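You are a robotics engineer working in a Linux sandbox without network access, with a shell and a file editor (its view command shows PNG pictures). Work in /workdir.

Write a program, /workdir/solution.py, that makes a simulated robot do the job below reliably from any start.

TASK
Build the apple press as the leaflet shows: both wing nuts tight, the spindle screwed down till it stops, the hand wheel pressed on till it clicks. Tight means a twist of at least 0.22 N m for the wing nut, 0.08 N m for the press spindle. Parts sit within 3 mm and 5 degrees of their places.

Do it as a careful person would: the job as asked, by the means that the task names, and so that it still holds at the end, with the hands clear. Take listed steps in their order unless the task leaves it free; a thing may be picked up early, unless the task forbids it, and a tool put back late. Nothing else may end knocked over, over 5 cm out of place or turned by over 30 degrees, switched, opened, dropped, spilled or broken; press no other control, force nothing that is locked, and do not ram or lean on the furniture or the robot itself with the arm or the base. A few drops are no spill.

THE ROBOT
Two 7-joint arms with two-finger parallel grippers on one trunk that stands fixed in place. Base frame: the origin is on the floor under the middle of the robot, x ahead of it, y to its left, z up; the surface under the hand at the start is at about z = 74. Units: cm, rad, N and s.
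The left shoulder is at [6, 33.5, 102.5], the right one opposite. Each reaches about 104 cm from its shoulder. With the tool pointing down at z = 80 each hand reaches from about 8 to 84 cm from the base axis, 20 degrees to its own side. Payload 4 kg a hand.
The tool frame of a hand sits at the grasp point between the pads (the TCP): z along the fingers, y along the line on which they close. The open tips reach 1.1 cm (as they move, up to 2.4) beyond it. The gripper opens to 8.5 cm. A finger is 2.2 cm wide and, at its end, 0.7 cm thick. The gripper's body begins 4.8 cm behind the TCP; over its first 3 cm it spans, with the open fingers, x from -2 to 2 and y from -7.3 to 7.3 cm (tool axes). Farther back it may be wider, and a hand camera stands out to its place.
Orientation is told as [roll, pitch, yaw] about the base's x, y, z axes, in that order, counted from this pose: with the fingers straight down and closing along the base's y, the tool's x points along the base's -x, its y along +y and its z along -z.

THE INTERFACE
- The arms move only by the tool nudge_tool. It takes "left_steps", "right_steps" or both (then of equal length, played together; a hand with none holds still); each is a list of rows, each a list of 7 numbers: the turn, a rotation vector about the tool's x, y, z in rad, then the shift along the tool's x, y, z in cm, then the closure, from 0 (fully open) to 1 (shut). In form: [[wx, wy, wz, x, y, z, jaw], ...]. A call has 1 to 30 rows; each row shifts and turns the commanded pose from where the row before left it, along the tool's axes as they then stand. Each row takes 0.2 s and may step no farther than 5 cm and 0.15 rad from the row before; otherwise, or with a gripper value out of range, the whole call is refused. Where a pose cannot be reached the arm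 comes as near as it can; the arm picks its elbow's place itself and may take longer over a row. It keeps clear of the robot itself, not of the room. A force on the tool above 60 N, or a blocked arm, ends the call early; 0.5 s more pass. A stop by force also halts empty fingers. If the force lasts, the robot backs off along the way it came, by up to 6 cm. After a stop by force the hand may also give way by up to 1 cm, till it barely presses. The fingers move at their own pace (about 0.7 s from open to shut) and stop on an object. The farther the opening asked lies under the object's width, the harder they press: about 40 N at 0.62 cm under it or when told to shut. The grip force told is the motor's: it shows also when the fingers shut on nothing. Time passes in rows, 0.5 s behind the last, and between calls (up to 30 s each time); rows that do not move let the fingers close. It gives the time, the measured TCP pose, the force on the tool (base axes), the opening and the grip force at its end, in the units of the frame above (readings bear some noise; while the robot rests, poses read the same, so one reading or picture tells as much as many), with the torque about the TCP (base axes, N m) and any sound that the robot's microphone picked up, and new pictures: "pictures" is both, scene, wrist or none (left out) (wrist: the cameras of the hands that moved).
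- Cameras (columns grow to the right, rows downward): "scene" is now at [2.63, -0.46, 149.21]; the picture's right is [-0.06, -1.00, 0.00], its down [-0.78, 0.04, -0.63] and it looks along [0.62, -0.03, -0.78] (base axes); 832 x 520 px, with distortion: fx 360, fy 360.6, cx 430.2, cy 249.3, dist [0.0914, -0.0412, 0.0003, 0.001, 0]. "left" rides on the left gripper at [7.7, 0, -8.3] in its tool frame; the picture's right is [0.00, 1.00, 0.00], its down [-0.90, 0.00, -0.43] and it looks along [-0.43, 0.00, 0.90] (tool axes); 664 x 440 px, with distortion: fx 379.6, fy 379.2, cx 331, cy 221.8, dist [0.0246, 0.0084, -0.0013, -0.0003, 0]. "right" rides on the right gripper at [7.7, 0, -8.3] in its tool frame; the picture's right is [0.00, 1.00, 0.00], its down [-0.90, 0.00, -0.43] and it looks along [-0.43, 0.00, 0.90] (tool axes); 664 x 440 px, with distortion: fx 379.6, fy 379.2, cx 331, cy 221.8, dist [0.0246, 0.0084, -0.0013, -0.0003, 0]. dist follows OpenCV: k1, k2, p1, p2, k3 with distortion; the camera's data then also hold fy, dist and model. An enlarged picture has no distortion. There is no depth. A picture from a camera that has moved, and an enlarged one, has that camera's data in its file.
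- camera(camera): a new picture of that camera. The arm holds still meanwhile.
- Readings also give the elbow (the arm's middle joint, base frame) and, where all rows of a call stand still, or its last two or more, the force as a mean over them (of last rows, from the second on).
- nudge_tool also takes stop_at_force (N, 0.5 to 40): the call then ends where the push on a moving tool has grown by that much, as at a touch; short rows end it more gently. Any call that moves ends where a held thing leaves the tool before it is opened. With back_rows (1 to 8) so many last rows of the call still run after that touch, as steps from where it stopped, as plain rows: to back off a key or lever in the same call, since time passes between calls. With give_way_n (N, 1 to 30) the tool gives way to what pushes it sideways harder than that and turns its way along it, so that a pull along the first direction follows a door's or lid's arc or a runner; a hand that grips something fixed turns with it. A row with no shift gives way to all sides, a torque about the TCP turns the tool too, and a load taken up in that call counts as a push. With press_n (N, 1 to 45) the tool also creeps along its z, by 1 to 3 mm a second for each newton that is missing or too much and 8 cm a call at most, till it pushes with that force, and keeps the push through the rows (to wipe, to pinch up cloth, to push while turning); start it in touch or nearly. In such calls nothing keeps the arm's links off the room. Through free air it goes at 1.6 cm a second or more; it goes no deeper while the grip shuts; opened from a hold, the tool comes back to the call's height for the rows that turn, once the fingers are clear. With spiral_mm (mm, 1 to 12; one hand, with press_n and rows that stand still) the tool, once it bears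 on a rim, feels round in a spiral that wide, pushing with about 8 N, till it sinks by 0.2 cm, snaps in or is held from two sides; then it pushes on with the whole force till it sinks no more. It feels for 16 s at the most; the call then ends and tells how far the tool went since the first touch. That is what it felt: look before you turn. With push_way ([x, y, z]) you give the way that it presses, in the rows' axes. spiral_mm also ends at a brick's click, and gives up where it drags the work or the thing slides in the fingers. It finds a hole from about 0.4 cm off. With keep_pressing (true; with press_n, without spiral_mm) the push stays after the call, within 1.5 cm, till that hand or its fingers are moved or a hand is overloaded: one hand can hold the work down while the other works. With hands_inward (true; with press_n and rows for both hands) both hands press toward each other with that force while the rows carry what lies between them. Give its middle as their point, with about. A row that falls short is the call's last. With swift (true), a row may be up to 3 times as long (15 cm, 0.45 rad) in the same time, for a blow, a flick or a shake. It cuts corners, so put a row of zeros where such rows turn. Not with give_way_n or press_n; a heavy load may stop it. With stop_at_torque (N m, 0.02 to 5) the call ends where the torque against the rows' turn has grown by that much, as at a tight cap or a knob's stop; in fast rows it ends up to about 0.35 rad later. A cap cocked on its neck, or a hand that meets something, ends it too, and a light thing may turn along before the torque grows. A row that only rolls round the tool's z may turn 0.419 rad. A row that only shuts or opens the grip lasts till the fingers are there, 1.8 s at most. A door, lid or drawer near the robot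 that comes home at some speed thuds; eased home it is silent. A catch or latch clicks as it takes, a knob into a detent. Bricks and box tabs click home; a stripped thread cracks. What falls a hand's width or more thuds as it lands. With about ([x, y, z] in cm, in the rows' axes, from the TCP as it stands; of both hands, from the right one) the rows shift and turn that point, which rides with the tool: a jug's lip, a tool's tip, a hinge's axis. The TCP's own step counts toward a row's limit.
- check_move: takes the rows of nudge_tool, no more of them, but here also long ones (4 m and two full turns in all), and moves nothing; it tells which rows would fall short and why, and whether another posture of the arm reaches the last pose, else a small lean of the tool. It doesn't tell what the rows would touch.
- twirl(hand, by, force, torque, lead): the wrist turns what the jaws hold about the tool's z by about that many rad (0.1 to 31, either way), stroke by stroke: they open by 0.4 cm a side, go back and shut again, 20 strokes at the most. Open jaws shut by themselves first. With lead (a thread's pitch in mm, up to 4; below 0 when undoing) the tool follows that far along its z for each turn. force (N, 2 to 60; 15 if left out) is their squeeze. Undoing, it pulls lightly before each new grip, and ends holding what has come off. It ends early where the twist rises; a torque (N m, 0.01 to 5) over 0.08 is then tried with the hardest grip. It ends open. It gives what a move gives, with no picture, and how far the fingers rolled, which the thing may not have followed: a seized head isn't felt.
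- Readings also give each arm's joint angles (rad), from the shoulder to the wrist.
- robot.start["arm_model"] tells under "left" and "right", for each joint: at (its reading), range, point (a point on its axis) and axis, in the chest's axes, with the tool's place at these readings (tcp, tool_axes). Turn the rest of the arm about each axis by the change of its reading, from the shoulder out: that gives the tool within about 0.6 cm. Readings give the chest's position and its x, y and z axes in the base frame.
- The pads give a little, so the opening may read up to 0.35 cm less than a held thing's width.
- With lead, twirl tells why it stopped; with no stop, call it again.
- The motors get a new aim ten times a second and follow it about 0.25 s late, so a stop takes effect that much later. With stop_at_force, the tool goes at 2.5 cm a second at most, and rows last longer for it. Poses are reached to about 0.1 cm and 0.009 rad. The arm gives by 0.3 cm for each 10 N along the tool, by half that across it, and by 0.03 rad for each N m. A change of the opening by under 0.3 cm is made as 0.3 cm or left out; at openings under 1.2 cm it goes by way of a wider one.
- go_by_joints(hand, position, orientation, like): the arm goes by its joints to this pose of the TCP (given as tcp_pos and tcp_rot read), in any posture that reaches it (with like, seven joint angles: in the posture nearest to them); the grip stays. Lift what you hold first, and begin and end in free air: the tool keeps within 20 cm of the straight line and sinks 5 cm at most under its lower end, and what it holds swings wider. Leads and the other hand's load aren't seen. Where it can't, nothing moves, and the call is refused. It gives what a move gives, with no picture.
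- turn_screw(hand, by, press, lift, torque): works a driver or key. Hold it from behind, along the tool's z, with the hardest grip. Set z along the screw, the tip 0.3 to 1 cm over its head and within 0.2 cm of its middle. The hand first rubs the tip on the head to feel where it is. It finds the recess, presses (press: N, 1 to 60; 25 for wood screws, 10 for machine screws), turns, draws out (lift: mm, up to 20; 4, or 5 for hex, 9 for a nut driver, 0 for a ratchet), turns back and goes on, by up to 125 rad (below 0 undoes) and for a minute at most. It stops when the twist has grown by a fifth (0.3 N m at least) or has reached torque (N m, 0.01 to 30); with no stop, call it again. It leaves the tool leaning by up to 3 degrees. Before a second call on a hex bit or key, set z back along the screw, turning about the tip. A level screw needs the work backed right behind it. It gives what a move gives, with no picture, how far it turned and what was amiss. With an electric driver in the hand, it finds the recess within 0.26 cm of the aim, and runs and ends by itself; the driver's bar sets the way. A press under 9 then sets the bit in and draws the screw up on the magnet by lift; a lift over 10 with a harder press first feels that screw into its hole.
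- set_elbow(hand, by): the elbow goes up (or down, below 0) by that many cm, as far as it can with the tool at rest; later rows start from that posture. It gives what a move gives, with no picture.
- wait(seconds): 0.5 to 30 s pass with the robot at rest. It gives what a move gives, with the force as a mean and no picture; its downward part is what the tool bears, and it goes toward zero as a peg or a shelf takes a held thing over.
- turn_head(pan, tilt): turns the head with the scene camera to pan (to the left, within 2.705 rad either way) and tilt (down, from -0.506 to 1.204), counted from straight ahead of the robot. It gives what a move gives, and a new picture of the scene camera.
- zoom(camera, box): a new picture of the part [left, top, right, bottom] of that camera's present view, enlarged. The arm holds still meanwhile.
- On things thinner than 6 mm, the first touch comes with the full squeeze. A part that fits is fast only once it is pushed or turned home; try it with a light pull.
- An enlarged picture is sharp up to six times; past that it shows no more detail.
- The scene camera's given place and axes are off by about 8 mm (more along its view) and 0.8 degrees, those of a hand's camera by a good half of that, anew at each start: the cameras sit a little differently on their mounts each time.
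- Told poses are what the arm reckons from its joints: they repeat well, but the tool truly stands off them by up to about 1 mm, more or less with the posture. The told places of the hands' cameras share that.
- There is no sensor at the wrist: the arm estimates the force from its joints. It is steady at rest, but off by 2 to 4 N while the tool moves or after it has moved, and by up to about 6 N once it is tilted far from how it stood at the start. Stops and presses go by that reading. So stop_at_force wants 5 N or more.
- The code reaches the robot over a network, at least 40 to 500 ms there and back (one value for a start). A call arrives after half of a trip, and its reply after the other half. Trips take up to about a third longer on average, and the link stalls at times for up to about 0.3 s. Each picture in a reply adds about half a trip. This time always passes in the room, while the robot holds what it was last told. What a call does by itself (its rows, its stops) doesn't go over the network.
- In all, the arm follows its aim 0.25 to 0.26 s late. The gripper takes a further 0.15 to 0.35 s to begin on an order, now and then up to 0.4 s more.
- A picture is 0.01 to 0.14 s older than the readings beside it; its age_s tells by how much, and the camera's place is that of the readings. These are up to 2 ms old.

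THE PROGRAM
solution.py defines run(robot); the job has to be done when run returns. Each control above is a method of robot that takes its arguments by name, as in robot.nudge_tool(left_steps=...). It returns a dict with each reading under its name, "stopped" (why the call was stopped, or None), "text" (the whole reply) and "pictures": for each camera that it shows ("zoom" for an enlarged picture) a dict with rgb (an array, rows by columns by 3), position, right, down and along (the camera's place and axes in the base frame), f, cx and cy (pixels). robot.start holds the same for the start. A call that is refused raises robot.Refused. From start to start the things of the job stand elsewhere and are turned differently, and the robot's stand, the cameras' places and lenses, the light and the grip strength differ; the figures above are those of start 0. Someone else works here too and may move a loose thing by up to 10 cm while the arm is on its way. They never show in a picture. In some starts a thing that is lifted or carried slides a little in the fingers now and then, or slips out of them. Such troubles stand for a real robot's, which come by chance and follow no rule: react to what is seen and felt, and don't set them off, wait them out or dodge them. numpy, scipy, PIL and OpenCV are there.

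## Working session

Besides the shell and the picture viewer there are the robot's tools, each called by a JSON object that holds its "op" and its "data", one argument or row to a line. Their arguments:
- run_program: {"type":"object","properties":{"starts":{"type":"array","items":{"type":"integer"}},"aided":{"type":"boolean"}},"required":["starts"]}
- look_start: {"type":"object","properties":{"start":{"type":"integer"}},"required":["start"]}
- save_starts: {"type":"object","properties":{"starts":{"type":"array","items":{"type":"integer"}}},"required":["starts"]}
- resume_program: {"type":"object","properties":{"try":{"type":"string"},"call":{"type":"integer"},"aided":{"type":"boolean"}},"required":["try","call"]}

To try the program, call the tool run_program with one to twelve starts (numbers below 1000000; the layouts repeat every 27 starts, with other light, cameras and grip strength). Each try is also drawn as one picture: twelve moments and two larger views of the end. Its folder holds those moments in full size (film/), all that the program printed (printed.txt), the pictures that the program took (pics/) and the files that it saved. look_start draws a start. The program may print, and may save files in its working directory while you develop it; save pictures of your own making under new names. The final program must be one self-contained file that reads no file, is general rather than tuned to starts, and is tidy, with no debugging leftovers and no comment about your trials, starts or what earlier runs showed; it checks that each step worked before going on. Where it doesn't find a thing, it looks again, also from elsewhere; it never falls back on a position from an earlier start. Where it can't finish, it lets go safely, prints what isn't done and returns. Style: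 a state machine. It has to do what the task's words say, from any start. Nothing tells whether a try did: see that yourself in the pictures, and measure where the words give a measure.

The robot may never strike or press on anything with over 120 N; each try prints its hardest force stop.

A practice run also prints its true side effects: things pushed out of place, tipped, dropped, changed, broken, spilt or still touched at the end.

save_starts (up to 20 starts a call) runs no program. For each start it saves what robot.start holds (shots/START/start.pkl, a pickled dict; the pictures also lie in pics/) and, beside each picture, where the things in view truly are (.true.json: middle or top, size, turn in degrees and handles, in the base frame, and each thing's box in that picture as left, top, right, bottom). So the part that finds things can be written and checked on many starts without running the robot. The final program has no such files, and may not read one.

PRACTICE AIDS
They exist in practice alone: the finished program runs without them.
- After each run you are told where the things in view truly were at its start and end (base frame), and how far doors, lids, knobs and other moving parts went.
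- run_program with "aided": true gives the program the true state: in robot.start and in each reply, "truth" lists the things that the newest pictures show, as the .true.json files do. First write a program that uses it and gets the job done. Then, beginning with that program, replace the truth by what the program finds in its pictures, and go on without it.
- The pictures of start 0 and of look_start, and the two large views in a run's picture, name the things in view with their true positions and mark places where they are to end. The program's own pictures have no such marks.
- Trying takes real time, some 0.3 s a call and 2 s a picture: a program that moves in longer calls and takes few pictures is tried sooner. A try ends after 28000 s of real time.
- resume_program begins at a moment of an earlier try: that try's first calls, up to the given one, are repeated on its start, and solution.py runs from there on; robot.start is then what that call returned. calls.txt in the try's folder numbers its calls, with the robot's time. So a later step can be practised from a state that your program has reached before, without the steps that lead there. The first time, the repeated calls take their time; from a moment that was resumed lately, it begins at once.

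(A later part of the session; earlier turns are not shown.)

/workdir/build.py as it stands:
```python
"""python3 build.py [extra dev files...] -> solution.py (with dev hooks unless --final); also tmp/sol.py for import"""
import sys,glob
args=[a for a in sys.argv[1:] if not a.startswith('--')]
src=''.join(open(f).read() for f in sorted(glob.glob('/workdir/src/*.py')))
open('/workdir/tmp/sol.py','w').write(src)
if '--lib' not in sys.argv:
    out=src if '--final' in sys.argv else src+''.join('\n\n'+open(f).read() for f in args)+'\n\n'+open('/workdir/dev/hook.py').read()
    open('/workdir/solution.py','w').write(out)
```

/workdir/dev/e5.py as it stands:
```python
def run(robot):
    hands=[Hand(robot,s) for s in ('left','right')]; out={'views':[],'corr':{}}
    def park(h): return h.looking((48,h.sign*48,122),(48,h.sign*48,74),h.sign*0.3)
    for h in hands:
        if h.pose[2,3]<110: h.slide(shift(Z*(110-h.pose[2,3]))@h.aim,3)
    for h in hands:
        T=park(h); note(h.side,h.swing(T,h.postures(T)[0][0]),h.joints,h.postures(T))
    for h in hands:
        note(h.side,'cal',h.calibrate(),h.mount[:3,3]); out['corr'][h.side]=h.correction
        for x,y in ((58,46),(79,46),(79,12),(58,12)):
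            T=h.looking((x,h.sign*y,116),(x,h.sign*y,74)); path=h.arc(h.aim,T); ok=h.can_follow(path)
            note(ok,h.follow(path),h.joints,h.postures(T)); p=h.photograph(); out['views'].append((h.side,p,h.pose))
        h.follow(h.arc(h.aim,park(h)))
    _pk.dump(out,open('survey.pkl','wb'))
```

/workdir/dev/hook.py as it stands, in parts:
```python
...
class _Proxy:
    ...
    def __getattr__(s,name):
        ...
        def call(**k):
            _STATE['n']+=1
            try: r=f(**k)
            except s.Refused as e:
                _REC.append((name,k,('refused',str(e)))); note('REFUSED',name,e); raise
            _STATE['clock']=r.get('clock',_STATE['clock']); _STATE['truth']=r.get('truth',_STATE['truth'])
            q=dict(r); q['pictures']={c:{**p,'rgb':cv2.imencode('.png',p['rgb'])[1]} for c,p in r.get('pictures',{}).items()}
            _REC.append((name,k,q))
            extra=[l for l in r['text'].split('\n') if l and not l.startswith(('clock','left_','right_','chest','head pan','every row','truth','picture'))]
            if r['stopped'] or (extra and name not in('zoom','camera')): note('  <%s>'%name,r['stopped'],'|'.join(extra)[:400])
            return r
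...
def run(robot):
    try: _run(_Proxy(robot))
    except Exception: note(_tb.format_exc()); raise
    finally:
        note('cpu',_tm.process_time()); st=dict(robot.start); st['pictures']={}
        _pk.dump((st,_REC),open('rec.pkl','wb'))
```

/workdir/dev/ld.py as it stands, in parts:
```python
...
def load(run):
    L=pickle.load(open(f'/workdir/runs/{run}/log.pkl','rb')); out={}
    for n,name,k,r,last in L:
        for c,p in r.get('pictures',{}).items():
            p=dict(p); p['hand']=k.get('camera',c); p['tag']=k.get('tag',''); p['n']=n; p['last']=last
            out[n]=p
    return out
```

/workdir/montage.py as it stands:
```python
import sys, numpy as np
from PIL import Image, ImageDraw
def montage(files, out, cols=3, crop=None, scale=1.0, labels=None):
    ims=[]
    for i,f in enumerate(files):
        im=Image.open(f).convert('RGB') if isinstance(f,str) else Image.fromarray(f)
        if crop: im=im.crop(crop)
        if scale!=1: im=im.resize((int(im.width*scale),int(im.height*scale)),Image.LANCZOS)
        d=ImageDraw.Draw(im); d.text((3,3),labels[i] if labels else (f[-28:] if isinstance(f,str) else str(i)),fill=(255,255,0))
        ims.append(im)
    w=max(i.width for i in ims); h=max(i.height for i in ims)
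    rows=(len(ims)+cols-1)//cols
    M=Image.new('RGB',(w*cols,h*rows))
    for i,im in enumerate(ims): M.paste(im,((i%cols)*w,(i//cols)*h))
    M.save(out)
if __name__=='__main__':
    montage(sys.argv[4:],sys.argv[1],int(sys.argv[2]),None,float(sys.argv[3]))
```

{"op": "run_program", "data": {
  "starts": [0,7],
  "aided": true
}}

```text
start 0: the program crashed; ended at 22 s after 9 calls; force stops 0; side effects: none; picture: runs/008_start0/film.png
truly, at the start (base frame, cm): steel juice cup middle [59.2, -59.5, 75.8], turned 124.0 degrees; juice pan middle [70.5, -29.8, 75.3], turned -86.0 degrees; basket stave middle [51.0, 35.5, 79.1], turned -88.0 degrees; basket stave middle [51.1, 31.5, 79.1], turned -88.0 degrees; basket stave middle [51.2, 27.5, 79.1], turned -88.0 degrees; basket stave middle [51.3, 23.5, 79.1], turned -88.0 degrees; basket stave middle [51.5, 19.5, 79.1], turned -88.0 degrees; basket stave middle [56.0, 35.7, 79.1], turned -88.0 degrees; basket stave middle [56.1, 31.7, 79.1], turned -88.0 degrees; basket stave middle [56.2, 27.7, 79.1], turned -88.0 degrees; basket stave middle [56.3, 23.7, 79.1], turned -88.0 degrees; basket stave middle [56.5, 19.7, 79.1], turned -88.0 degrees; basket hoop middle [72.4, 20.5, 74.9], turned -164.0 degrees; pressing plate middle [70.4, 44.2, 78.3], turned 41.0 degrees; cross beam middle [56.2, -33.4, 75.0], turned 89.0 degrees; wing nut middle [80.3, -2.1, 74.7], turned 66.0 degrees
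truly, at the end (base frame, cm): steel juice cup middle [59.2, -59.5, 75.8], turned 124.0 degrees; juice pan middle [70.5, -29.8, 75.3], turned -86.0 degrees; basket stave middle [51.0, 35.5, 79.1], turned -88.0 degrees; basket stave middle [51.1, 31.5, 79.1], turned -88.0 degrees; basket stave middle [51.2, 27.5, 79.1], turned -88.0 degrees; basket stave middle [51.3, 23.5, 79.1], turned -88.0 degrees; basket stave middle [51.5, 19.5, 79.1], turned -88.0 degrees; basket stave middle [56.0, 35.7, 79.1], turned -88.0 degrees; basket stave middle [56.1, 31.7, 79.1], turned -88.0 degrees; basket stave middle [56.2, 27.7, 79.1], turned -88.0 degrees; basket stave middle [56.3, 23.7, 79.1], turned -88.0 degrees; basket stave middle [56.5, 19.7, 79.1], turned -88.0 degrees; basket hoop middle [72.4, 20.5, 74.9], turned -164.0 degrees; pressing plate middle [70.4, 44.2, 78.3], turned 41.0 degrees; cross beam middle [56.2, -33.4, 75.0], turned 89.0 degrees; wing nut middle [47.3, -3.7, 74.7], turned 77.0 degrees
Traceback (most recent call last):
  File "solution.py", line 787, in run
    try: _run(_Proxy(robot))
         ~~~~^^^^^^^^^^^^^^^
  File "solution.py", line 755, in run
    note(h.side,'cal',h.calibrate(),h.mount[:3,3]); out['corr'][h.side]=h.correction
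                      ~~~~~~~~~~~^^
  File "solution.py", line 735, in calibrate
    sightings.append((View(self.photograph(apply(self.pose, corners)), np.eye(4)), strips))
                      ~~~~^^^^^^^^^^^^^^^^^^^^^^^^^^^^^^^^^^^^^^^^^^^^^^^^^^^^^^^
  File "solution.py", line 313, in __init__
    self.lens = picture.get('dist') or (0, 0, 0, 0, 0)
                ^^^^^^^^^^^^^^^^^^^^^^^^^^^^^^^^^^^^^^
ValueError: The truth value of an array with more than one element is ambiguous. Use a.any() or a.all()

start 7: the program crashed; ended at 26 s after 10 calls; force stops 0; side effects: none; picture: runs/008_start7/film.png
truly, at the start (base frame, cm): steel juice cup middle [49.6, -32.2, 75.8], turned -2.0 degrees; juice pan middle [92.1, -25.0, 75.3], turned 168.0 degrees; basket stave middle [58.2, 49.7, 79.1], turned -92.0 degrees; basket stave middle [58.1, 45.7, 79.1], turned -92.0 degrees; basket stave middle [57.9, 41.7, 79.1], turned -92.0 degrees; basket stave middle [57.8, 37.7, 79.1], turned -92.0 degrees; basket stave middle [57.7, 33.7, 79.1], turned -92.0 degrees; basket stave middle [63.2, 49.5, 79.1], turned -92.0 degrees; basket stave middle [63.1, 45.5, 79.1], turned -92.0 degrees; basket stave middle [62.9, 41.5, 79.1], turned -92.0 degrees; basket stave middle [62.8, 37.5, 79.1], turned -92.0 degrees; basket stave middle [62.7, 33.5, 79.1], turned -92.0 degrees; basket hoop middle [78.9, 47.8, 74.9], turned -43.0 degrees; pressing plate middle [55.7, 61.4, 78.3], turned -36.0 degrees; cross beam middle [51.3, -10.7, 75.0], turned -69.0 degrees; wing nut middle [71.4, -1.7, 74.7], turned 100.0 degrees
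truly, at the end (base frame, cm): steel juice cup middle [49.6, -32.2, 75.8], turned -2.0 degrees; juice pan middle [92.1, -25.0, 75.3], turned 168.0 degrees; basket stave middle [58.2, 49.7, 79.1], turned -92.0 degrees; basket stave middle [58.1, 45.7, 79.1], turned -92.0 degrees; basket stave middle [57.9, 41.7, 79.1], turned -92.0 degrees; basket stave middle [57.8, 37.7, 79.1], turned -92.0 degrees; basket stave middle [57.7, 33.7, 79.1], turned -92.0 degrees; basket stave middle [63.2, 49.5, 79.1], turned -92.0 degrees; basket stave middle [63.1, 45.5, 79.1], turned -92.0 degrees; basket stave middle [62.9, 41.5, 79.1], turned -92.0 degrees; basket stave middle [62.8, 37.5, 79.1], turned -92.0 degrees; basket stave middle [62.7, 33.5, 79.1], turned -92.0 degrees; basket hoop middle [78.9, 47.8, 74.9], turned -43.0 degrees; pressing plate middle [55.7, 61.4, 78.3], turned -36.0 degrees; cross beam middle [51.3, -10.7, 75.0], turned -69.0 degrees; wing nut middle [71.4, -1.7, 74.7], turned 100.0 degrees
Traceback (most recent call last):
  File "solution.py", line 787, in run
    try: _run(_Proxy(robot))
         ~~~~^^^^^^^^^^^^^^^
  File "solution.py", line 755, in run
    note(h.side,'cal',h.calibrate(),h.mount[:3,3]); out['corr'][h.side]=h.correction
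                      ~~~~~~~~~~~^^
  File "solution.py", line 735, in calibrate
    sightings.append((View(self.photograph(apply(self.pose, corners)), np.eye(4)), strips))
                      ~~~~^^^^^^^^^^^^^^^^^^^^^^^^^^^^^^^^^^^^^^^^^^^^^^^^^^^^^^^
  File "solution.py", line 313, in __init__
    self.lens = picture.get('dist') or (0, 0, 0, 0, 0)
                ^^^^^^^^^^^^^^^^^^^^^^^^^^^^^^^^^^^^^^
ValueError: The truth value of an array with more than one element is ambiguous. Use a.any() or a.all()
```

```bash
cd /workdir && sed -i "s/picture.get('dist') or (0, 0, 0, 0, 0)/picture.get('dist', (0, 0, 0, 0, 0))/" src/30_vision.py && sed -i "s/    except Exception: note(_tb.format_exc()); raise/    except Exception as e: note(_tb.format_exc()); print('DEV CRASH',repr(e)[:200])/" dev/hook.py && python3 build.py dev/e5.py && cat runs/008_start7/log.txt | head
```

```text
[1 1]   <nudge_tool> None left joints allow a turn about the tool's z of: [6.109, -0.873]
[2 2]   <nudge_tool> None right joints allow a turn about the tool's z of: [6.283, -0.698]
[3 11] left True [-0.333 -0.075  0.037  1.817 -0.037  0.955  0.08 ] (array([[-0.369, -0.072,  0.   ,  1.813, -0.036,  0.957,  0.083]]), array([0.003]))
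[4 19] right True [-0.37  -0.073  0.002  1.812 -0.035  0.96   0.086] (array([[-0.368, -0.073,  0.   ,  1.813, -0.036,  0.957,  0.082]]), array([0.003]))
[5 21]   <nudge_tool> None left joints allow a turn about the tool's z of: [2.967, -3.142]
[7 23]   <nudge_tool> None left joints allow a turn about the tool's z of: [2.967, -3.142]
[9 25]   <nudge_tool> None left joints allow a turn about the tool's z of: [2.967, -3.142]
[10 25] Traceback (most recent call last):
  File "solution.py", line 787, in run
    try: _run(_Proxy(robot))
```

{"op": "run_program", "data": {
  "starts": [0],
  "aided": true
}}

```text
start 0: the program ran to its end; ended at 54 s after 41 calls; force stops 0; side effects: none; picture: runs/009_start0/film.png
truly, at the start (base frame, cm): steel juice cup middle [59.2, -59.5, 75.8], turned 124.0 degrees; juice pan middle [70.5, -29.8, 75.3], turned -86.0 degrees; basket stave middle [51.0, 35.5, 79.1], turned -88.0 degrees; basket stave middle [51.1, 31.5, 79.1], turned -88.0 degrees; basket stave middle [51.2, 27.5, 79.1], turned -88.0 degrees; basket stave middle [51.3, 23.5, 79.1], turned -88.0 degrees; basket stave middle [51.5, 19.5, 79.1], turned -88.0 degrees; basket stave middle [56.0, 35.7, 79.1], turned -88.0 degrees; basket stave middle [56.1, 31.7, 79.1], turned -88.0 degrees; basket stave middle [56.2, 27.7, 79.1], turned -88.0 degrees; basket stave middle [56.3, 23.7, 79.1], turned -88.0 degrees; basket stave middle [56.5, 19.7, 79.1], turned -88.0 degrees; basket hoop middle [72.4, 20.5, 74.9], turned -164.0 degrees; pressing plate middle [70.4, 44.2, 78.3], turned 41.0 degrees; cross beam middle [56.2, -33.4, 75.0], turned 89.0 degrees; wing nut middle [80.3, -2.1, 74.7], turned 66.0 degrees
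truly, at the end (base frame, cm): steel juice cup middle [59.2, -59.5, 75.8], turned 124.0 degrees; juice pan middle [70.5, -29.8, 75.3], turned -86.0 degrees; basket stave middle [51.0, 35.5, 79.1], turned -88.0 degrees; basket stave middle [51.1, 31.5, 79.1], turned -88.0 degrees; basket stave middle [51.2, 27.5, 79.1], turned -88.0 degrees; basket stave middle [51.3, 23.5, 79.1], turned -88.0 degrees; basket stave middle [51.5, 19.5, 79.1], turned -88.0 degrees; basket stave middle [56.0, 35.7, 79.1], turned -88.0 degrees; basket stave middle [56.1, 31.7, 79.1], turned -88.0 degrees; basket stave middle [56.2, 27.7, 79.1], turned -88.0 degrees; basket stave middle [56.3, 23.7, 79.1], turned -88.0 degrees; basket stave middle [56.5, 19.7, 79.1], turned -88.0 degrees; basket hoop middle [72.4, 20.5, 74.9], turned -164.0 degrees; pressing plate middle [70.4, 44.2, 78.3], turned 41.0 degrees; cross beam middle [56.2, -33.4, 75.0], turned 89.0 degrees; wing nut middle [80.3, -2.1, 74.7], turned 66.0 degrees
```

```bash
cd /workdir && sed -i "s/'every row','truth','picture'))\]/'every row','truth','picture')) and 'joints allow' not in l]/" dev/hook.py && grep -v 'joints allow' runs/009_start0/log.txt | cut -c1-200; python3 - <<'E'
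import pickle
from montage import montage
S=pickle.load(open('runs/009_start0/survey.pkl','rb')); V=[p['rgb'] for h,p,_ in S['views']]
montage([V[i] for i in (1,2,6,5,0,3,7,4)],'tmp/m1.png',4,scale=0.7)
E
```

```text
[2 9] left True [-0.417 -0.072 -0.038  1.813 -0.042  0.956  0.094] (array([[-0.368, -0.072, -0.   ,  1.813, -0.036,  0.957,  0.082]]), array([0.003]))
[3 17] right True [-0.394 -0.073 -0.016  1.812 -0.047  0.96   0.101] (array([[-0.369, -0.072, -0.   ,  1.813, -0.036,  0.957,  0.083]]), array([0.003]))
[9 22] left cal True [ 7.762 -0.211 -8.406]
[11 26] True True [-0.403  0.194 -0.065  1.735 -0.188  0.792  0.449] (array([[-0.35 ,  0.19 , -0.   ,  1.738, -0.215,  0.793,  0.47 ]]), array([0.003]))
[14 28] True True [-0.215  0.674  0.023  0.977 -0.133  1.051  0.271] (array([[-0.224,  0.673, -0.   ,  0.979, -0.115,  1.045,  0.261]]), array([0.003]))
[17 30] True True [ 0.415  0.74   0.147  0.853  0.049  1.117 -0.337] (array([[ 0.361,  0.746,  0.   ,  0.843,  0.172,  1.127, -0.4  ]]), array([0.057]))
[20 32] True True [ 0.682  0.264  0.188  1.641  0.22   0.845 -0.627] (array([[ 0.543,  0.272,  0.   ,  1.63 ,  0.303,  0.864, -0.695]]), array([0.003]))
[28 40] right cal True [ 7.828 -0.559 -8.189]
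[30 43] True True [-0.394  0.197 -0.031  1.714 -0.194  0.824  0.464] (array([[-0.365,  0.192, -0.   ,  1.722, -0.205,  0.818,  0.469]]), array([0.003]))
[33 46] True True [-0.236  0.679  0.009  0.953 -0.117  1.08   0.269] (array([[-0.235,  0.678, -0.   ,  0.959, -0.108,  1.073,  0.26 ]]), array([0.003]))
[36 49] True True [ 0.4    0.74   0.131  0.848  0.063  1.138 -0.344] (array([[ 0.351,  0.74 , -0.   ,  0.842,  0.168,  1.146, -0.394]]), array([0.059]))
[39 51] True True [ 0.658  0.264  0.168  1.635  0.227  0.869 -0.627] (array([[ 0.529,  0.263, -0.   ,  1.63 ,  0.29 ,  0.883, -0.678]]), array([0.003]))
[41 54] cpu 4.295
```

View /workdir/tmp/m1.png

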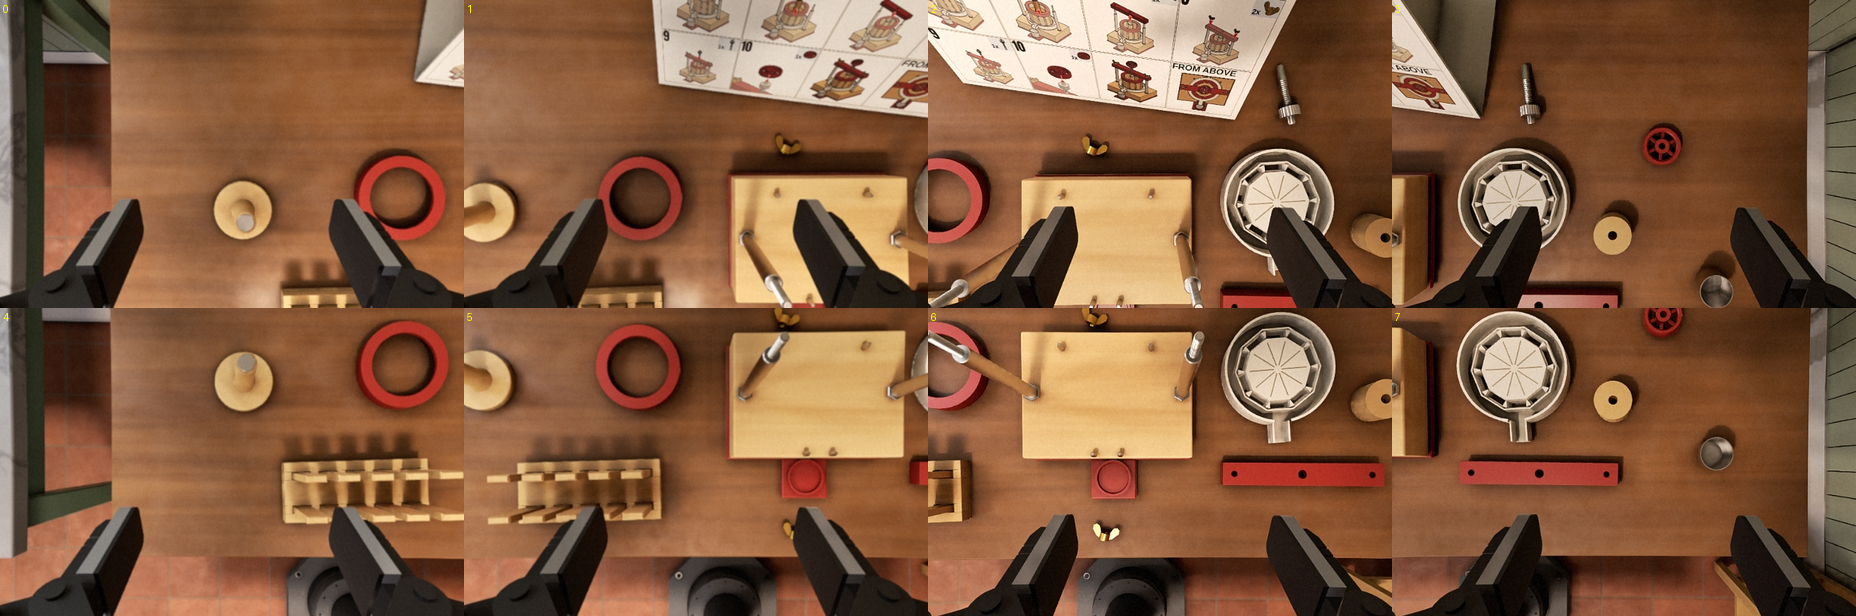

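{"op": "run_program", "data": {
  "starts": [3,4,5,7,10,12,15,16,20,23,25,1],
  "aided": true
}}

```text
start 3: the program ran to its end; ended at 62 s after 42 calls; force stops 0; side effects: none; picture: runs/010_start3/film.png
truly, at the start (base frame, cm): steel juice cup middle [59.5, -41.0, 75.8], turned -164.0 degrees; juice pan middle [75.4, -21.4, 75.3], turned -90.0 degrees; basket stave middle [52.2, 42.8, 79.1], turned -83.0 degrees; basket stave middle [52.7, 38.9, 79.1], turned -83.0 degrees; basket stave middle [53.2, 34.9, 79.1], turned -83.0 degrees; basket stave middle [53.7, 30.9, 79.1], turned -83.0 degrees; basket stave middle [54.2, 26.9, 79.1], turned -83.0 degrees; basket stave middle [57.2, 43.4, 79.1], turned -83.0 degrees; basket stave middle [57.7, 39.5, 79.1], turned -83.0 degrees; basket stave middle [58.2, 35.5, 79.1], turned -83.0 degrees; basket stave middle [58.7, 31.5, 79.1], turned -83.0 degrees; basket stave middle [59.2, 27.6, 79.1], turned -83.0 degrees; basket hoop middle [71.0, 25.8, 74.9], turned 84.0 degrees; pressing plate middle [81.9, 43.3, 78.3], turned -59.0 degrees; cross beam middle [53.5, -13.7, 75.0], turned 94.0 degrees; wing nut middle [60.4, -12.6, 74.7], turned 170.0 degrees
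truly, at the end (base frame, cm): steel juice cup middle [59.5, -41.0, 75.8], turned -164.0 degrees; juice pan middle [75.4, -21.4, 75.3], turned -90.0 degrees; basket stave middle [52.2, 42.8, 79.1], turned -83.0 degrees; basket stave middle [52.7, 38.9, 79.1], turned -83.0 degrees; basket stave middle [53.2, 34.9, 79.1], turned -83.0 degrees; basket stave middle [53.7, 30.9, 79.1], turned -83.0 degrees; basket stave middle [54.2, 26.9, 79.1], turned -83.0 degrees; basket stave middle [57.2, 43.4, 79.1], turned -83.0 degrees; basket stave middle [57.7, 39.5, 79.1], turned -83.0 degrees; basket stave middle [58.2, 35.5, 79.1], turned -83.0 degrees; basket stave middle [58.7, 31.5, 79.1], turned -83.0 degrees; basket stave middle [59.2, 27.6, 79.1], turned -83.0 degrees; basket hoop middle [71.0, 25.8, 74.9], turned 84.0 degrees; pressing plate middle [81.9, 43.3, 78.3], turned -59.0 degrees; cross beam middle [53.5, -13.7, 75.0], turned 94.0 degrees; wing nut middle [60.4, -12.6, 74.7], turned 170.0 degrees

start 4: the program ran to its end; ended at 61 s after 42 calls; force stops 0; side effects: none; picture: runs/010_start4/film.png
truly, at the start (base frame, cm): steel juice cup middle [68.4, -46.3, 75.8], turned 23.0 degrees; juice pan middle [71.7, -20.1, 75.3], turned -78.0 degrees; basket stave middle [54.3, 43.0, 79.1], turned -89.0 degrees; basket stave middle [54.4, 39.0, 79.1], turned -89.0 degrees; basket stave middle [54.5, 35.0, 79.1], turned -89.0 degrees; basket stave middle [54.5, 31.0, 79.1], turned -89.0 degrees; basket stave middle [54.6, 27.0, 79.1], turned -89.0 degrees; basket stave middle [59.3, 43.1, 79.1], turned -89.0 degrees; basket stave middle [59.4, 39.1, 79.1], turned -89.0 degrees; basket stave middle [59.5, 35.1, 79.1], turned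 -89.0 degrees; basket stave middle [59.5, 31.1, 79.1], turned -89.0 degrees; basket stave middle [59.6, 27.1, 79.1], turned -89.0 degrees; basket hoop middle [73.9, 26.1, 74.9], turned 80.0 degrees; pressing plate middle [72.1, 44.9, 78.3], turned -130.0 degrees; cross beam middle [54.2, -21.9, 75.0], turned -86.0 degrees; wing nut middle [82.8, 1.1, 74.7], turned 54.0 degrees
truly, at the end (base frame, cm): steel juice cup middle [68.4, -46.3, 75.8], turned 23.0 degrees; juice pan middle [71.7, -20.1, 75.3], turned -78.0 degrees; basket stave middle [54.3, 43.0, 79.1], turned -89.0 degrees; basket stave middle [54.4, 39.0, 79.1], turned -89.0 degrees; basket stave middle [54.5, 35.0, 79.1], turned -89.0 degrees; basket stave middle [54.5, 31.0, 79.1], turned -89.0 degrees; basket stave middle [54.6, 27.0, 79.1], turned -89.0 degrees; basket stave middle [59.3, 43.1, 79.1], turned -89.0 degrees; basket stave middle [59.4, 39.1, 79.1], turned -89.0 degrees; basket stave middle [59.5, 35.1, 79.1], turned -89.0 degrees; basket stave middle [59.5, 31.1, 79.1], turned -89.0 degrees; basket stave middle [59.6, 27.1, 79.1], turned -89.0 degrees; basket hoop middle [73.9, 26.1, 74.9], turned 80.0 degrees; pressing plate middle [72.1, 44.9, 78.3], turned -130.0 degrees; cross beam middle [54.2, -21.9, 75.0], turned -86.0 degrees; wing nut middle [82.8, 1.1, 74.7], turned 54.0 degrees

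start 5: the program ran to its end; ended at 65 s after 41 calls; force stops 0; side effects: none; picture: runs/010_start5/film.png
truly, at the start (base frame, cm): steel juice cup middle [62.5, -43.8, 75.8], turned 31.0 degrees; juice pan middle [74.2, -13.2, 75.3], turned 91.0 degrees; basket stave middle [55.1, 46.1, 79.1], turned -115.0 degrees; basket stave middle [53.4, 42.5, 79.1], turned -115.0 degrees; basket stave middle [51.7, 38.8, 79.1], turned -115.0 degrees; basket stave middle [49.9, 35.2, 79.1], turned -115.0 degrees; basket stave middle [48.2, 31.6, 79.1], turned -115.0 degrees; basket stave middle [59.6, 43.9, 79.1], turned -115.0 degrees; basket stave middle [57.9, 40.3, 79.1], turned -115.0 degrees; basket stave middle [56.2, 36.7, 79.1], turned -115.0 degrees; basket stave middle [54.5, 33.1, 79.1], turned -115.0 degrees; basket stave middle [52.8, 29.5, 79.1], turned -115.0 degrees; basket hoop middle [73.0, 37.0, 74.9], turned 168.0 degrees; pressing plate middle [71.2, 56.4, 78.3], turned -128.0 degrees; cross beam middle [48.5, -16.6, 75.0], turned -86.0 degrees; wing nut middle [65.7, -37.2, 74.7], turned -2.0 degrees
truly, at the end (base frame, cm): steel juice cup middle [62.5, -43.8, 75.8], turned 31.0 degrees; juice pan middle [74.2, -13.2, 75.3], turned 91.0 degrees; basket stave middle [55.1, 46.1, 79.1], turned -115.0 degrees; basket stave middle [53.4, 42.5, 79.1], turned -115.0 degrees; basket stave middle [51.7, 38.8, 79.1], turned -115.0 degrees; basket stave middle [49.9, 35.2, 79.1], turned -115.0 degrees; basket stave middle [48.2, 31.6, 79.1], turned -115.0 degrees; basket stave middle [59.6, 43.9, 79.1], turned -115.0 degrees; basket stave middle [57.9, 40.3, 79.1], turned -115.0 degrees; basket stave middle [56.2, 36.7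, 79.1], turned -115.0 degrees; basket stave middle [54.5, 33.1, 79.1], turned -115.0 degrees; basket stave middle [52.8, 29.5, 79.1], turned -115.0 degrees; basket hoop middle [73.0, 37.0, 74.9], turned 168.0 degrees; pressing plate middle [71.2, 56.4, 78.3], turned -128.0 degrees; cross beam middle [48.5, -16.6, 75.0], turned -86.0 degrees; wing nut middle [65.7, -37.2, 74.7], turned -2.0 degrees

start 7: the program ran to its end; ended at 64 s after 42 calls; force stops 0; side effects: none; picture: runs/010_start7/film.png
truly, at the start (base frame, cm): steel juice cup middle [49.6, -32.2, 75.8], turned -2.0 degrees; juice pan middle [92.1, -25.0, 75.3], turned 168.0 degrees; basket stave middle [58.2, 49.7, 79.1], turned -92.0 degrees; basket stave middle [58.1, 45.7, 79.1], turned -92.0 degrees; basket stave middle [57.9, 41.7, 79.1], turned -92.0 degrees; basket stave middle [57.8, 37.7, 79.1], turned -92.0 degrees; basket stave middle [57.7, 33.7, 79.1], turned -92.0 degrees; basket stave middle [63.2, 49.5, 79.1], turned -92.0 degrees; basket stave middle [63.1, 45.5, 79.1], turned -92.0 degrees; basket stave middle [62.9, 41.5, 79.1], turned -92.0 degrees; basket stave middle [62.8, 37.5, 79.1], turned -92.0 degrees; basket stave middle [62.7, 33.5, 79.1], turned -92.0 degrees; basket hoop middle [78.9, 47.8, 74.9], turned -43.0 degrees; pressing plate middle [55.7, 61.4, 78.3], turned -36.0 degrees; cross beam middle [51.3, -10.7, 75.0], turned -69.0 degrees; wing nut middle [71.4, -1.7, 74.7], turned 100.0 degrees
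truly, at the end (base frame, cm): steel juice cup middle [49.6, -32.2, 75.8], turned -2.0 degrees; juice pan middle [92.1, -25.0, 75.3], turned 168.0 degrees; basket stave middle [58.2, 49.7, 79.1], turned -92.0 degrees; basket stave middle [58.1, 45.7, 79.1], turned -92.0 degrees; basket stave middle [57.9, 41.7, 79.1], turned -92.0 degrees; basket stave middle [57.8, 37.7, 79.1], turned -92.0 degrees; basket stave middle [57.7, 33.7, 79.1], turned -92.0 degrees; basket stave middle [63.2, 49.5, 79.1], turned -92.0 degrees; basket stave middle [63.1, 45.5, 79.1], turned -92.0 degrees; basket stave middle [62.9, 41.5, 79.1], turned -92.0 degrees; basket stave middle [62.8, 37.5, 79.1], turned -92.0 degrees; basket stave middle [62.7, 33.5, 79.1], turned -92.0 degrees; basket hoop middle [78.9, 47.8, 74.9], turned -43.0 degrees; pressing plate middle [55.7, 61.4, 78.3], turned -36.0 degrees; cross beam middle [51.3, -10.7, 75.0], turned -69.0 degrees; wing nut middle [71.4, -1.7, 74.7], turned 100.0 degrees

start 10: the program ran to its end; ended at 63 s after 42 calls; force stops 0; side effects: none; picture: runs/010_start10/film.png
truly, at the start (base frame, cm): steel juice cup middle [70.2, -33.4, 75.8], turned 42.0 degrees; juice pan middle [71.2, -8.5, 75.3], turned -88.0 degrees; basket stave middle [57.5, 49.8, 79.1], turned -89.0 degrees; basket stave middle [57.6, 45.8, 79.1], turned -89.0 degrees; basket stave middle [57.7, 41.8, 79.1], turned -89.0 degrees; basket stave middle [57.7, 37.8, 79.1], turned -89.0 degrees; basket stave middle [57.8, 33.8, 79.1], turned -89.0 degrees; basket stave middle [62.5, 49.9, 79.1], turned -89.0 degrees; basket stave middle [62.6, 45.9, 79.1], turned -89.0 degrees; basket stave middle [62.7, 41.9, 79.1], turned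 -89.0 degrees; basket stave middle [62.7, 37.9, 79.1], turned -89.0 degrees; basket stave middle [62.8, 33.9, 79.1], turned -89.0 degrees; basket hoop middle [76.7, 43.0, 74.9], turned -92.0 degrees; pressing plate middle [77.5, 59.0, 78.3], turned -39.0 degrees; cross beam middle [48.2, -21.4, 75.0], turned -95.0 degrees; wing nut middle [81.5, 5.6, 74.7], turned 26.0 degrees
truly, at the end (base frame, cm): steel juice cup middle [70.2, -33.4, 75.8], turned 42.0 degrees; juice pan middle [71.2, -8.5, 75.3], turned -88.0 degrees; basket stave middle [57.5, 49.8, 79.1], turned -89.0 degrees; basket stave middle [57.6, 45.8, 79.1], turned -89.0 degrees; basket stave middle [57.7, 41.8, 79.1], turned -89.0 degrees; basket stave middle [57.7, 37.8, 79.1], turned -89.0 degrees; basket stave middle [57.8, 33.8, 79.1], turned -89.0 degrees; basket stave middle [62.5, 49.9, 79.1], turned -89.0 degrees; basket stave middle [62.6, 45.9, 79.1], turned -89.0 degrees; basket stave middle [62.7, 41.9, 79.1], turned -89.0 degrees; basket stave middle [62.7, 37.9, 79.1], turned -89.0 degrees; basket stave middle [62.8, 33.9, 79.1], turned -89.0 degrees; basket hoop middle [76.7, 43.0, 74.9], turned -92.0 degrees; pressing plate middle [77.5, 59.0, 78.3], turned -39.0 degrees; cross beam middle [48.2, -21.4, 75.0], turned -95.0 degrees; wing nut middle [81.5, 5.6, 74.7], turned 26.0 degrees

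start 12: the program ran to its end; ended at 56 s after 42 calls; force stops 0; side effects: none; picture: runs/010_start12/film.png
truly, at the start (base frame, cm): steel juice cup middle [69.2, -52.2, 75.8], turned -180.0 degrees; juice pan middle [74.4, -29.1, 75.3], turned 179.0 degrees; basket stave middle [53.6, 30.1, 79.1], turned -104.0 degrees; basket stave middle [52.7, 26.2, 79.1], turned -104.0 degrees; basket stave middle [51.7, 22.3, 79.1], turned -104.0 degrees; basket stave middle [50.8, 18.4, 79.1], turned -104.0 degrees; basket stave middle [49.8, 14.6, 79.1], turned -104.0 degrees; basket stave middle [58.5, 28.9, 79.1], turned -104.0 degrees; basket stave middle [57.5, 25.0, 79.1], turned -104.0 degrees; basket stave middle [56.6, 21.1, 79.1], turned -104.0 degrees; basket stave middle [55.6, 17.3, 79.1], turned -104.0 degrees; basket stave middle [54.7, 13.4, 79.1], turned -104.0 degrees; basket hoop middle [72.6, 18.8, 74.9], turned -92.0 degrees; pressing plate middle [76.8, 34.4, 78.3], turned 143.0 degrees; cross beam middle [47.1, -37.2, 75.0], turned 82.0 degrees; wing nut middle [47.5, 3.2, 74.7], turned -143.0 degrees
truly, at the end (base frame, cm): steel juice cup middle [69.2, -52.2, 75.8], turned -180.0 degrees; juice pan middle [74.4, -29.1, 75.3], turned 179.0 degrees; basket stave middle [53.6, 30.1, 79.1], turned -104.0 degrees; basket stave middle [52.7, 26.2, 79.1], turned -104.0 degrees; basket stave middle [51.7, 22.3, 79.1], turned -104.0 degrees; basket stave middle [50.8, 18.4, 79.1], turned -104.0 degrees; basket stave middle [49.8, 14.6, 79.1], turned -104.0 degrees; basket stave middle [58.5, 28.9, 79.1], turned -104.0 degrees; basket stave middle [57.5, 25.0, 79.1], turned -104.0 degrees; basket stave middle [56.6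, 21.1, 79.1], turned -104.0 degrees; basket stave middle [55.6, 17.3, 79.1], turned -104.0 degrees; basket stave middle [54.7, 13.4, 79.1], turned -104.0 degrees; basket hoop middle [72.6, 18.8, 74.9], turned -92.0 degrees; pressing plate middle [76.8, 34.4, 78.3], turned 143.0 degrees; cross beam middle [47.1, -37.2, 75.0], turned 82.0 degrees; wing nut middle [47.5, 3.2, 74.7], turned -143.0 degrees

start 15: the program ran to its end; ended at 62 s after 42 calls; force stops 0; side effects: none; picture: runs/010_start15/film.png
truly, at the start (base frame, cm): steel juice cup middle [76.7, -36.9, 75.8], turned 133.0 degrees; juice pan middle [70.4, -13.2, 75.3], turned -87.0 degrees; basket stave middle [50.8, 47.9, 79.1], turned -88.0 degrees; basket stave middle [50.9, 43.9, 79.1], turned -88.0 degrees; basket stave middle [51.0, 39.9, 79.1], turned -88.0 degrees; basket stave middle [51.1, 35.9, 79.1], turned -88.0 degrees; basket stave middle [51.3, 31.9, 79.1], turned -88.0 degrees; basket stave middle [55.8, 48.0, 79.1], turned -88.0 degrees; basket stave middle [55.9, 44.0, 79.1], turned -88.0 degrees; basket stave middle [56.0, 40.0, 79.1], turned -88.0 degrees; basket stave middle [56.1, 36.0, 79.1], turned -88.0 degrees; basket stave middle [56.2, 32.0, 79.1], turned -88.0 degrees; basket hoop middle [72.2, 32.7, 74.9], turned -72.0 degrees; pressing plate middle [72.3, 48.6, 78.3], turned -143.0 degrees; cross beam middle [47.3, -19.4, 75.0], turned -89.0 degrees; wing nut middle [80.7, 4.0, 74.7], turned -20.0 degrees
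truly, at the end (base frame, cm): steel juice cup middle [76.7, -36.9, 75.8], turned 133.0 degrees; juice pan middle [70.4, -13.2, 75.3], turned -87.0 degrees; basket stave middle [50.8, 47.9, 79.1], turned -88.0 degrees; basket stave middle [50.9, 43.9, 79.1], turned -88.0 degrees; basket stave middle [51.0, 39.9, 79.1], turned -88.0 degrees; basket stave middle [51.1, 35.9, 79.1], turned -88.0 degrees; basket stave middle [51.3, 31.9, 79.1], turned -88.0 degrees; basket stave middle [55.8, 48.0, 79.1], turned -88.0 degrees; basket stave middle [55.9, 44.0, 79.1], turned -88.0 degrees; basket stave middle [56.0, 40.0, 79.1], turned -88.0 degrees; basket stave middle [56.1, 36.0, 79.1], turned -88.0 degrees; basket stave middle [56.2, 32.0, 79.1], turned -88.0 degrees; basket hoop middle [72.2, 32.7, 74.9], turned -72.0 degrees; pressing plate middle [72.3, 48.6, 78.3], turned -143.0 degrees; cross beam middle [47.3, -19.4, 75.0], turned -89.0 degrees; wing nut middle [80.7, 4.0, 74.7], turned -20.0 degrees

start 16: the program ran to its end; ended at 55 s after 41 calls; force stops 0; side effects: none; picture: runs/010_start16/film.png
truly, at the start (base frame, cm): steel juice cup middle [53.2, -37.0, 75.8], turned -48.0 degrees; juice pan middle [70.6, -9.6, 75.3], turned -84.0 degrees; basket stave middle [54.1, 54.1, 79.1], turned -85.0 degrees; basket stave middle [54.4, 50.1, 79.1], turned -85.0 degrees; basket stave middle [54.7, 46.1, 79.1], turned -85.0 degrees; basket stave middle [55.0, 42.1, 79.1], turned -85.0 degrees; basket stave middle [55.3, 38.1, 79.1], turned -85.0 degrees; basket stave middle [59.1, 54.5, 79.1], turned -85.0 degrees; basket stave middle [59.4, 50.5, 79.1], turned -85.0 degrees; basket stave middle [59.7, 46.5, 79.1],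 turned -85.0 degrees; basket stave middle [60.0, 42.5, 79.1], turned -85.0 degrees; basket stave middle [60.3, 38.5, 79.1], turned -85.0 degrees; basket hoop middle [78.0, 36.9, 74.9], turned 9.0 degrees; pressing plate middle [83.3, 60.3, 78.3], turned 118.0 degrees; cross beam middle [48.6, -12.3, 75.0], turned -83.0 degrees; wing nut middle [80.6, 10.3, 74.7], turned 56.0 degrees
truly, at the end (base frame, cm): steel juice cup middle [53.2, -37.0, 75.8], turned -48.0 degrees; juice pan middle [70.6, -9.6, 75.3], turned -84.0 degrees; basket stave middle [54.1, 54.1, 79.1], turned -85.0 degrees; basket stave middle [54.4, 50.1, 79.1], turned -85.0 degrees; basket stave middle [54.7, 46.1, 79.1], turned -85.0 degrees; basket stave middle [55.0, 42.1, 79.1], turned -85.0 degrees; basket stave middle [55.3, 38.1, 79.1], turned -85.0 degrees; basket stave middle [59.1, 54.5, 79.1], turned -85.0 degrees; basket stave middle [59.4, 50.5, 79.1], turned -85.0 degrees; basket stave middle [59.7, 46.5, 79.1], turned -85.0 degrees; basket stave middle [60.0, 42.5, 79.1], turned -85.0 degrees; basket stave middle [60.3, 38.5, 79.1], turned -85.0 degrees; basket hoop middle [78.0, 36.9, 74.9], turned 9.0 degrees; pressing plate middle [83.3, 60.3, 78.3], turned 118.0 degrees; cross beam middle [48.6, -12.3, 75.0], turned -83.0 degrees; wing nut middle [80.6, 10.3, 74.7], turned 56.0 degrees

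start 20: the program ran to its end; ended at 58 s after 42 calls; force stops 0; side effects: none; picture: runs/010_start20/film.png
truly, at the start (base frame, cm): steel juice cup middle [59.9, -40.9, 75.8], turned 64.0 degrees; juice pan middle [72.2, -24.7, 75.3], turned -73.0 degrees; basket stave middle [57.1, 33.7, 79.1], turned -88.0 degrees; basket stave middle [57.2, 29.7, 79.1], turned -88.0 degrees; basket stave middle [57.3, 25.7, 79.1], turned -88.0 degrees; basket stave middle [57.5, 21.7, 79.1], turned -88.0 degrees; basket stave middle [57.6, 17.7, 79.1], turned -88.0 degrees; basket stave middle [62.1, 33.9, 79.1], turned -88.0 degrees; basket stave middle [62.2, 29.9, 79.1], turned -88.0 degrees; basket stave middle [62.3, 25.9, 79.1], turned -88.0 degrees; basket stave middle [62.5, 21.9, 79.1], turned -88.0 degrees; basket stave middle [62.6, 17.9, 79.1], turned -88.0 degrees; basket hoop middle [77.4, 28.7, 74.9], turned -81.0 degrees; pressing plate middle [64.4, 48.3, 78.3], turned 104.0 degrees; cross beam middle [50.8, -31.6, 75.0], turned 86.0 degrees; wing nut middle [54.9, -47.9, 74.7], turned -124.0 degrees
truly, at the end (base frame, cm): steel juice cup middle [59.9, -40.9, 75.8], turned 64.0 degrees; juice pan middle [72.2, -24.7, 75.3], turned -73.0 degrees; basket stave middle [57.1, 33.7, 79.1], turned -88.0 degrees; basket stave middle [57.2, 29.7, 79.1], turned -88.0 degrees; basket stave middle [57.3, 25.7, 79.1], turned -88.0 degrees; basket stave middle [57.5, 21.7, 79.1], turned -88.0 degrees; basket stave middle [57.6, 17.7, 79.1], turned -88.0 degrees; basket stave middle [62.1, 33.9, 79.1], turned -88.0 degrees; basket stave middle [62.2, 29.9, 79.1], turned -88.0 degrees; basket stave middle [62.3, 25.9, 79.1], turned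 -88.0 degrees; basket stave middle [62.5, 21.9, 79.1], turned -88.0 degrees; basket stave middle [62.6, 17.9, 79.1], turned -88.0 degrees; basket hoop middle [77.4, 28.7, 74.9], turned -81.0 degrees; pressing plate middle [64.4, 48.3, 78.3], turned 104.0 degrees; cross beam middle [50.8, -31.6, 75.0], turned 86.0 degrees; wing nut middle [54.9, -47.9, 74.7], turned -124.0 degrees

start 23: the program ran to its end; ended at 70 s after 41 calls; force stops 0; side effects: none; picture: runs/010_start23/film.png
truly, at the start (base frame, cm): steel juice cup middle [61.6, -42.0, 75.8], turned -138.0 degrees; juice pan middle [70.4, -14.4, 75.3], turned -87.0 degrees; basket stave middle [59.5, 42.8, 79.1], turned -94.0 degrees; basket stave middle [59.2, 38.8, 79.1], turned -94.0 degrees; basket stave middle [58.9, 34.8, 79.1], turned -94.0 degrees; basket stave middle [58.7, 30.8, 79.1], turned -94.0 degrees; basket stave middle [58.4, 26.8, 79.1], turned -94.0 degrees; basket stave middle [64.5, 42.4, 79.1], turned -94.0 degrees; basket stave middle [64.2, 38.5, 79.1], turned -94.0 degrees; basket stave middle [63.9, 34.5, 79.1], turned -94.0 degrees; basket stave middle [63.7, 30.5, 79.1], turned -94.0 degrees; basket stave middle [63.4, 26.5, 79.1], turned -94.0 degrees; basket hoop middle [77.3, 32.3, 74.9], turned 74.0 degrees; pressing plate middle [55.9, 56.7, 78.3], turned 11.0 degrees; cross beam middle [48.3, -20.4, 75.0], turned -92.0 degrees; wing nut middle [50.0, 30.7, 74.7], turned -1.0 degrees
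truly, at the end (base frame, cm): steel juice cup middle [61.6, -42.0, 75.8], turned -138.0 degrees; juice pan middle [70.4, -14.4, 75.3], turned -87.0 degrees; basket stave middle [59.5, 42.8, 79.1], turned -94.0 degrees; basket stave middle [59.2, 38.8, 79.1], turned -94.0 degrees; basket stave middle [58.9, 34.8, 79.1], turned -94.0 degrees; basket stave middle [58.7, 30.8, 79.1], turned -94.0 degrees; basket stave middle [58.4, 26.8, 79.1], turned -94.0 degrees; basket stave middle [64.5, 42.4, 79.1], turned -94.0 degrees; basket stave middle [64.2, 38.5, 79.1], turned -94.0 degrees; basket stave middle [63.9, 34.5, 79.1], turned -94.0 degrees; basket stave middle [63.7, 30.5, 79.1], turned -94.0 degrees; basket stave middle [63.4, 26.5, 79.1], turned -94.0 degrees; basket hoop middle [77.3, 32.3, 74.9], turned 74.0 degrees; pressing plate middle [55.9, 56.7, 78.3], turned 11.0 degrees; cross beam middle [48.3, -20.4, 75.0], turned -92.0 degrees; wing nut middle [50.0, 30.7, 74.7], turned -1.0 degrees

start 25: the program ran to its end; ended at 63 s after 42 calls; force stops 0; side effects: none; picture: runs/010_start25/film.png
truly, at the start (base frame, cm): steel juice cup middle [63.5, -39.4, 75.8], turned -12.0 degrees; juice pan middle [72.4, -25.1, 75.3], turned -102.0 degrees; basket stave middle [53.0, 33.9, 79.1], turned -80.0 degrees; basket stave middle [53.7, 30.0, 79.1], turned -80.0 degrees; basket stave middle [54.4, 26.0, 79.1], turned -80.0 degrees; basket stave middle [55.1, 22.1, 79.1], turned -80.0 degrees; basket stave middle [55.8, 18.2, 79.1], turned -80.0 degrees; basket stave middle [57.9, 34.8, 79.1], turned -80.0 degrees; basket stave middle [58.6, 30.9, 79.1], turned -80.0 degrees; basket stave middle [59.3, 26.9, 79.1],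 turned -80.0 degrees; basket stave middle [60.0, 23.0, 79.1], turned -80.0 degrees; basket stave middle [60.7, 19.0, 79.1], turned -80.0 degrees; basket hoop middle [76.4, 24.6, 74.9], turned -137.0 degrees; pressing plate middle [89.5, 43.2, 78.3], turned 139.0 degrees; cross beam middle [53.6, -29.0, 75.0], turned -82.0 degrees; wing nut middle [51.8, -0.8, 74.7], turned -139.0 degrees
truly, at the end (base frame, cm): steel juice cup middle [63.5, -39.4, 75.8], turned -12.0 degrees; juice pan middle [72.4, -25.1, 75.3], turned -102.0 degrees; basket stave middle [53.0, 33.9, 79.1], turned -80.0 degrees; basket stave middle [53.7, 30.0, 79.1], turned -80.0 degrees; basket stave middle [54.4, 26.0, 79.1], turned -80.0 degrees; basket stave middle [55.1, 22.1, 79.1], turned -80.0 degrees; basket stave middle [55.8, 18.2, 79.1], turned -80.0 degrees; basket stave middle [57.9, 34.8, 79.1], turned -80.0 degrees; basket stave middle [58.6, 30.9, 79.1], turned -80.0 degrees; basket stave middle [59.3, 26.9, 79.1], turned -80.0 degrees; basket stave middle [60.0, 23.0, 79.1], turned -80.0 degrees; basket stave middle [60.7, 19.0, 79.1], turned -80.0 degrees; basket hoop middle [76.4, 24.6, 74.9], turned -137.0 degrees; pressing plate middle [89.5, 43.2, 78.3], turned 139.0 degrees; cross beam middle [53.6, -29.0, 75.0], turned -82.0 degrees; wing nut middle [51.8, -0.8, 74.7], turned -139.0 degrees

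start 1: the program ran to its end; ended at 62 s after 42 calls; force stops 0; side effects: none; picture: runs/010_start1/film.png
truly, at the start (base frame, cm): steel juice cup middle [71.0, -45.8, 75.8], turned -87.0 degrees; juice pan middle [74.0, -21.1, 75.3], turned -96.0 degrees; basket stave middle [52.0, 46.2, 79.1], turned -89.0 degrees; basket stave middle [52.1, 42.2, 79.1], turned -89.0 degrees; basket stave middle [52.2, 38.2, 79.1], turned -89.0 degrees; basket stave middle [52.3, 34.2, 79.1], turned -89.0 degrees; basket stave middle [52.4, 30.2, 79.1], turned -89.0 degrees; basket stave middle [57.0, 46.3, 79.1], turned -89.0 degrees; basket stave middle [57.1, 42.3, 79.1], turned -89.0 degrees; basket stave middle [57.2, 38.3, 79.1], turned -89.0 degrees; basket stave middle [57.3, 34.3, 79.1], turned -89.0 degrees; basket stave middle [57.4, 30.3, 79.1], turned -89.0 degrees; basket hoop middle [70.5, 27.5, 74.9], turned 114.0 degrees; pressing plate middle [71.9, 45.7, 78.3], turned -104.0 degrees; cross beam middle [53.6, -20.1, 75.0], turned 126.0 degrees; wing nut middle [47.2, 0.9, 74.7], turned 121.0 degrees
truly, at the end (base frame, cm): steel juice cup middle [71.0, -45.8, 75.8], turned -87.0 degrees; juice pan middle [74.0, -21.1, 75.3], turned -96.0 degrees; basket stave middle [52.0, 46.2, 79.1], turned -89.0 degrees; basket stave middle [52.1, 42.2, 79.1], turned -89.0 degrees; basket stave middle [52.2, 38.2, 79.1], turned -89.0 degrees; basket stave middle [52.3, 34.2, 79.1], turned -89.0 degrees; basket stave middle [52.4, 30.2, 79.1], turned -89.0 degrees; basket stave middle [57.0, 46.3, 79.1], turned -89.0 degrees; basket stave middle [57.1, 42.3, 79.1], turned -89.0 degrees; basket stave middle [57.2, 38.3, 79.1], turned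 -89.0 degrees; basket stave middle [57.3, 34.3, 79.1], turned -89.0 degrees; basket stave middle [57.4, 30.3, 79.1], turned -89.0 degrees; basket hoop middle [70.5, 27.5, 74.9], turned 114.0 degrees; pressing plate middle [71.9, 45.7, 78.3], turned -104.0 degrees; cross beam middle [53.6, -20.1, 75.0], turned 126.0 degrees; wing nut middle [47.2, 0.9, 74.7], turned 121.0 degrees
```

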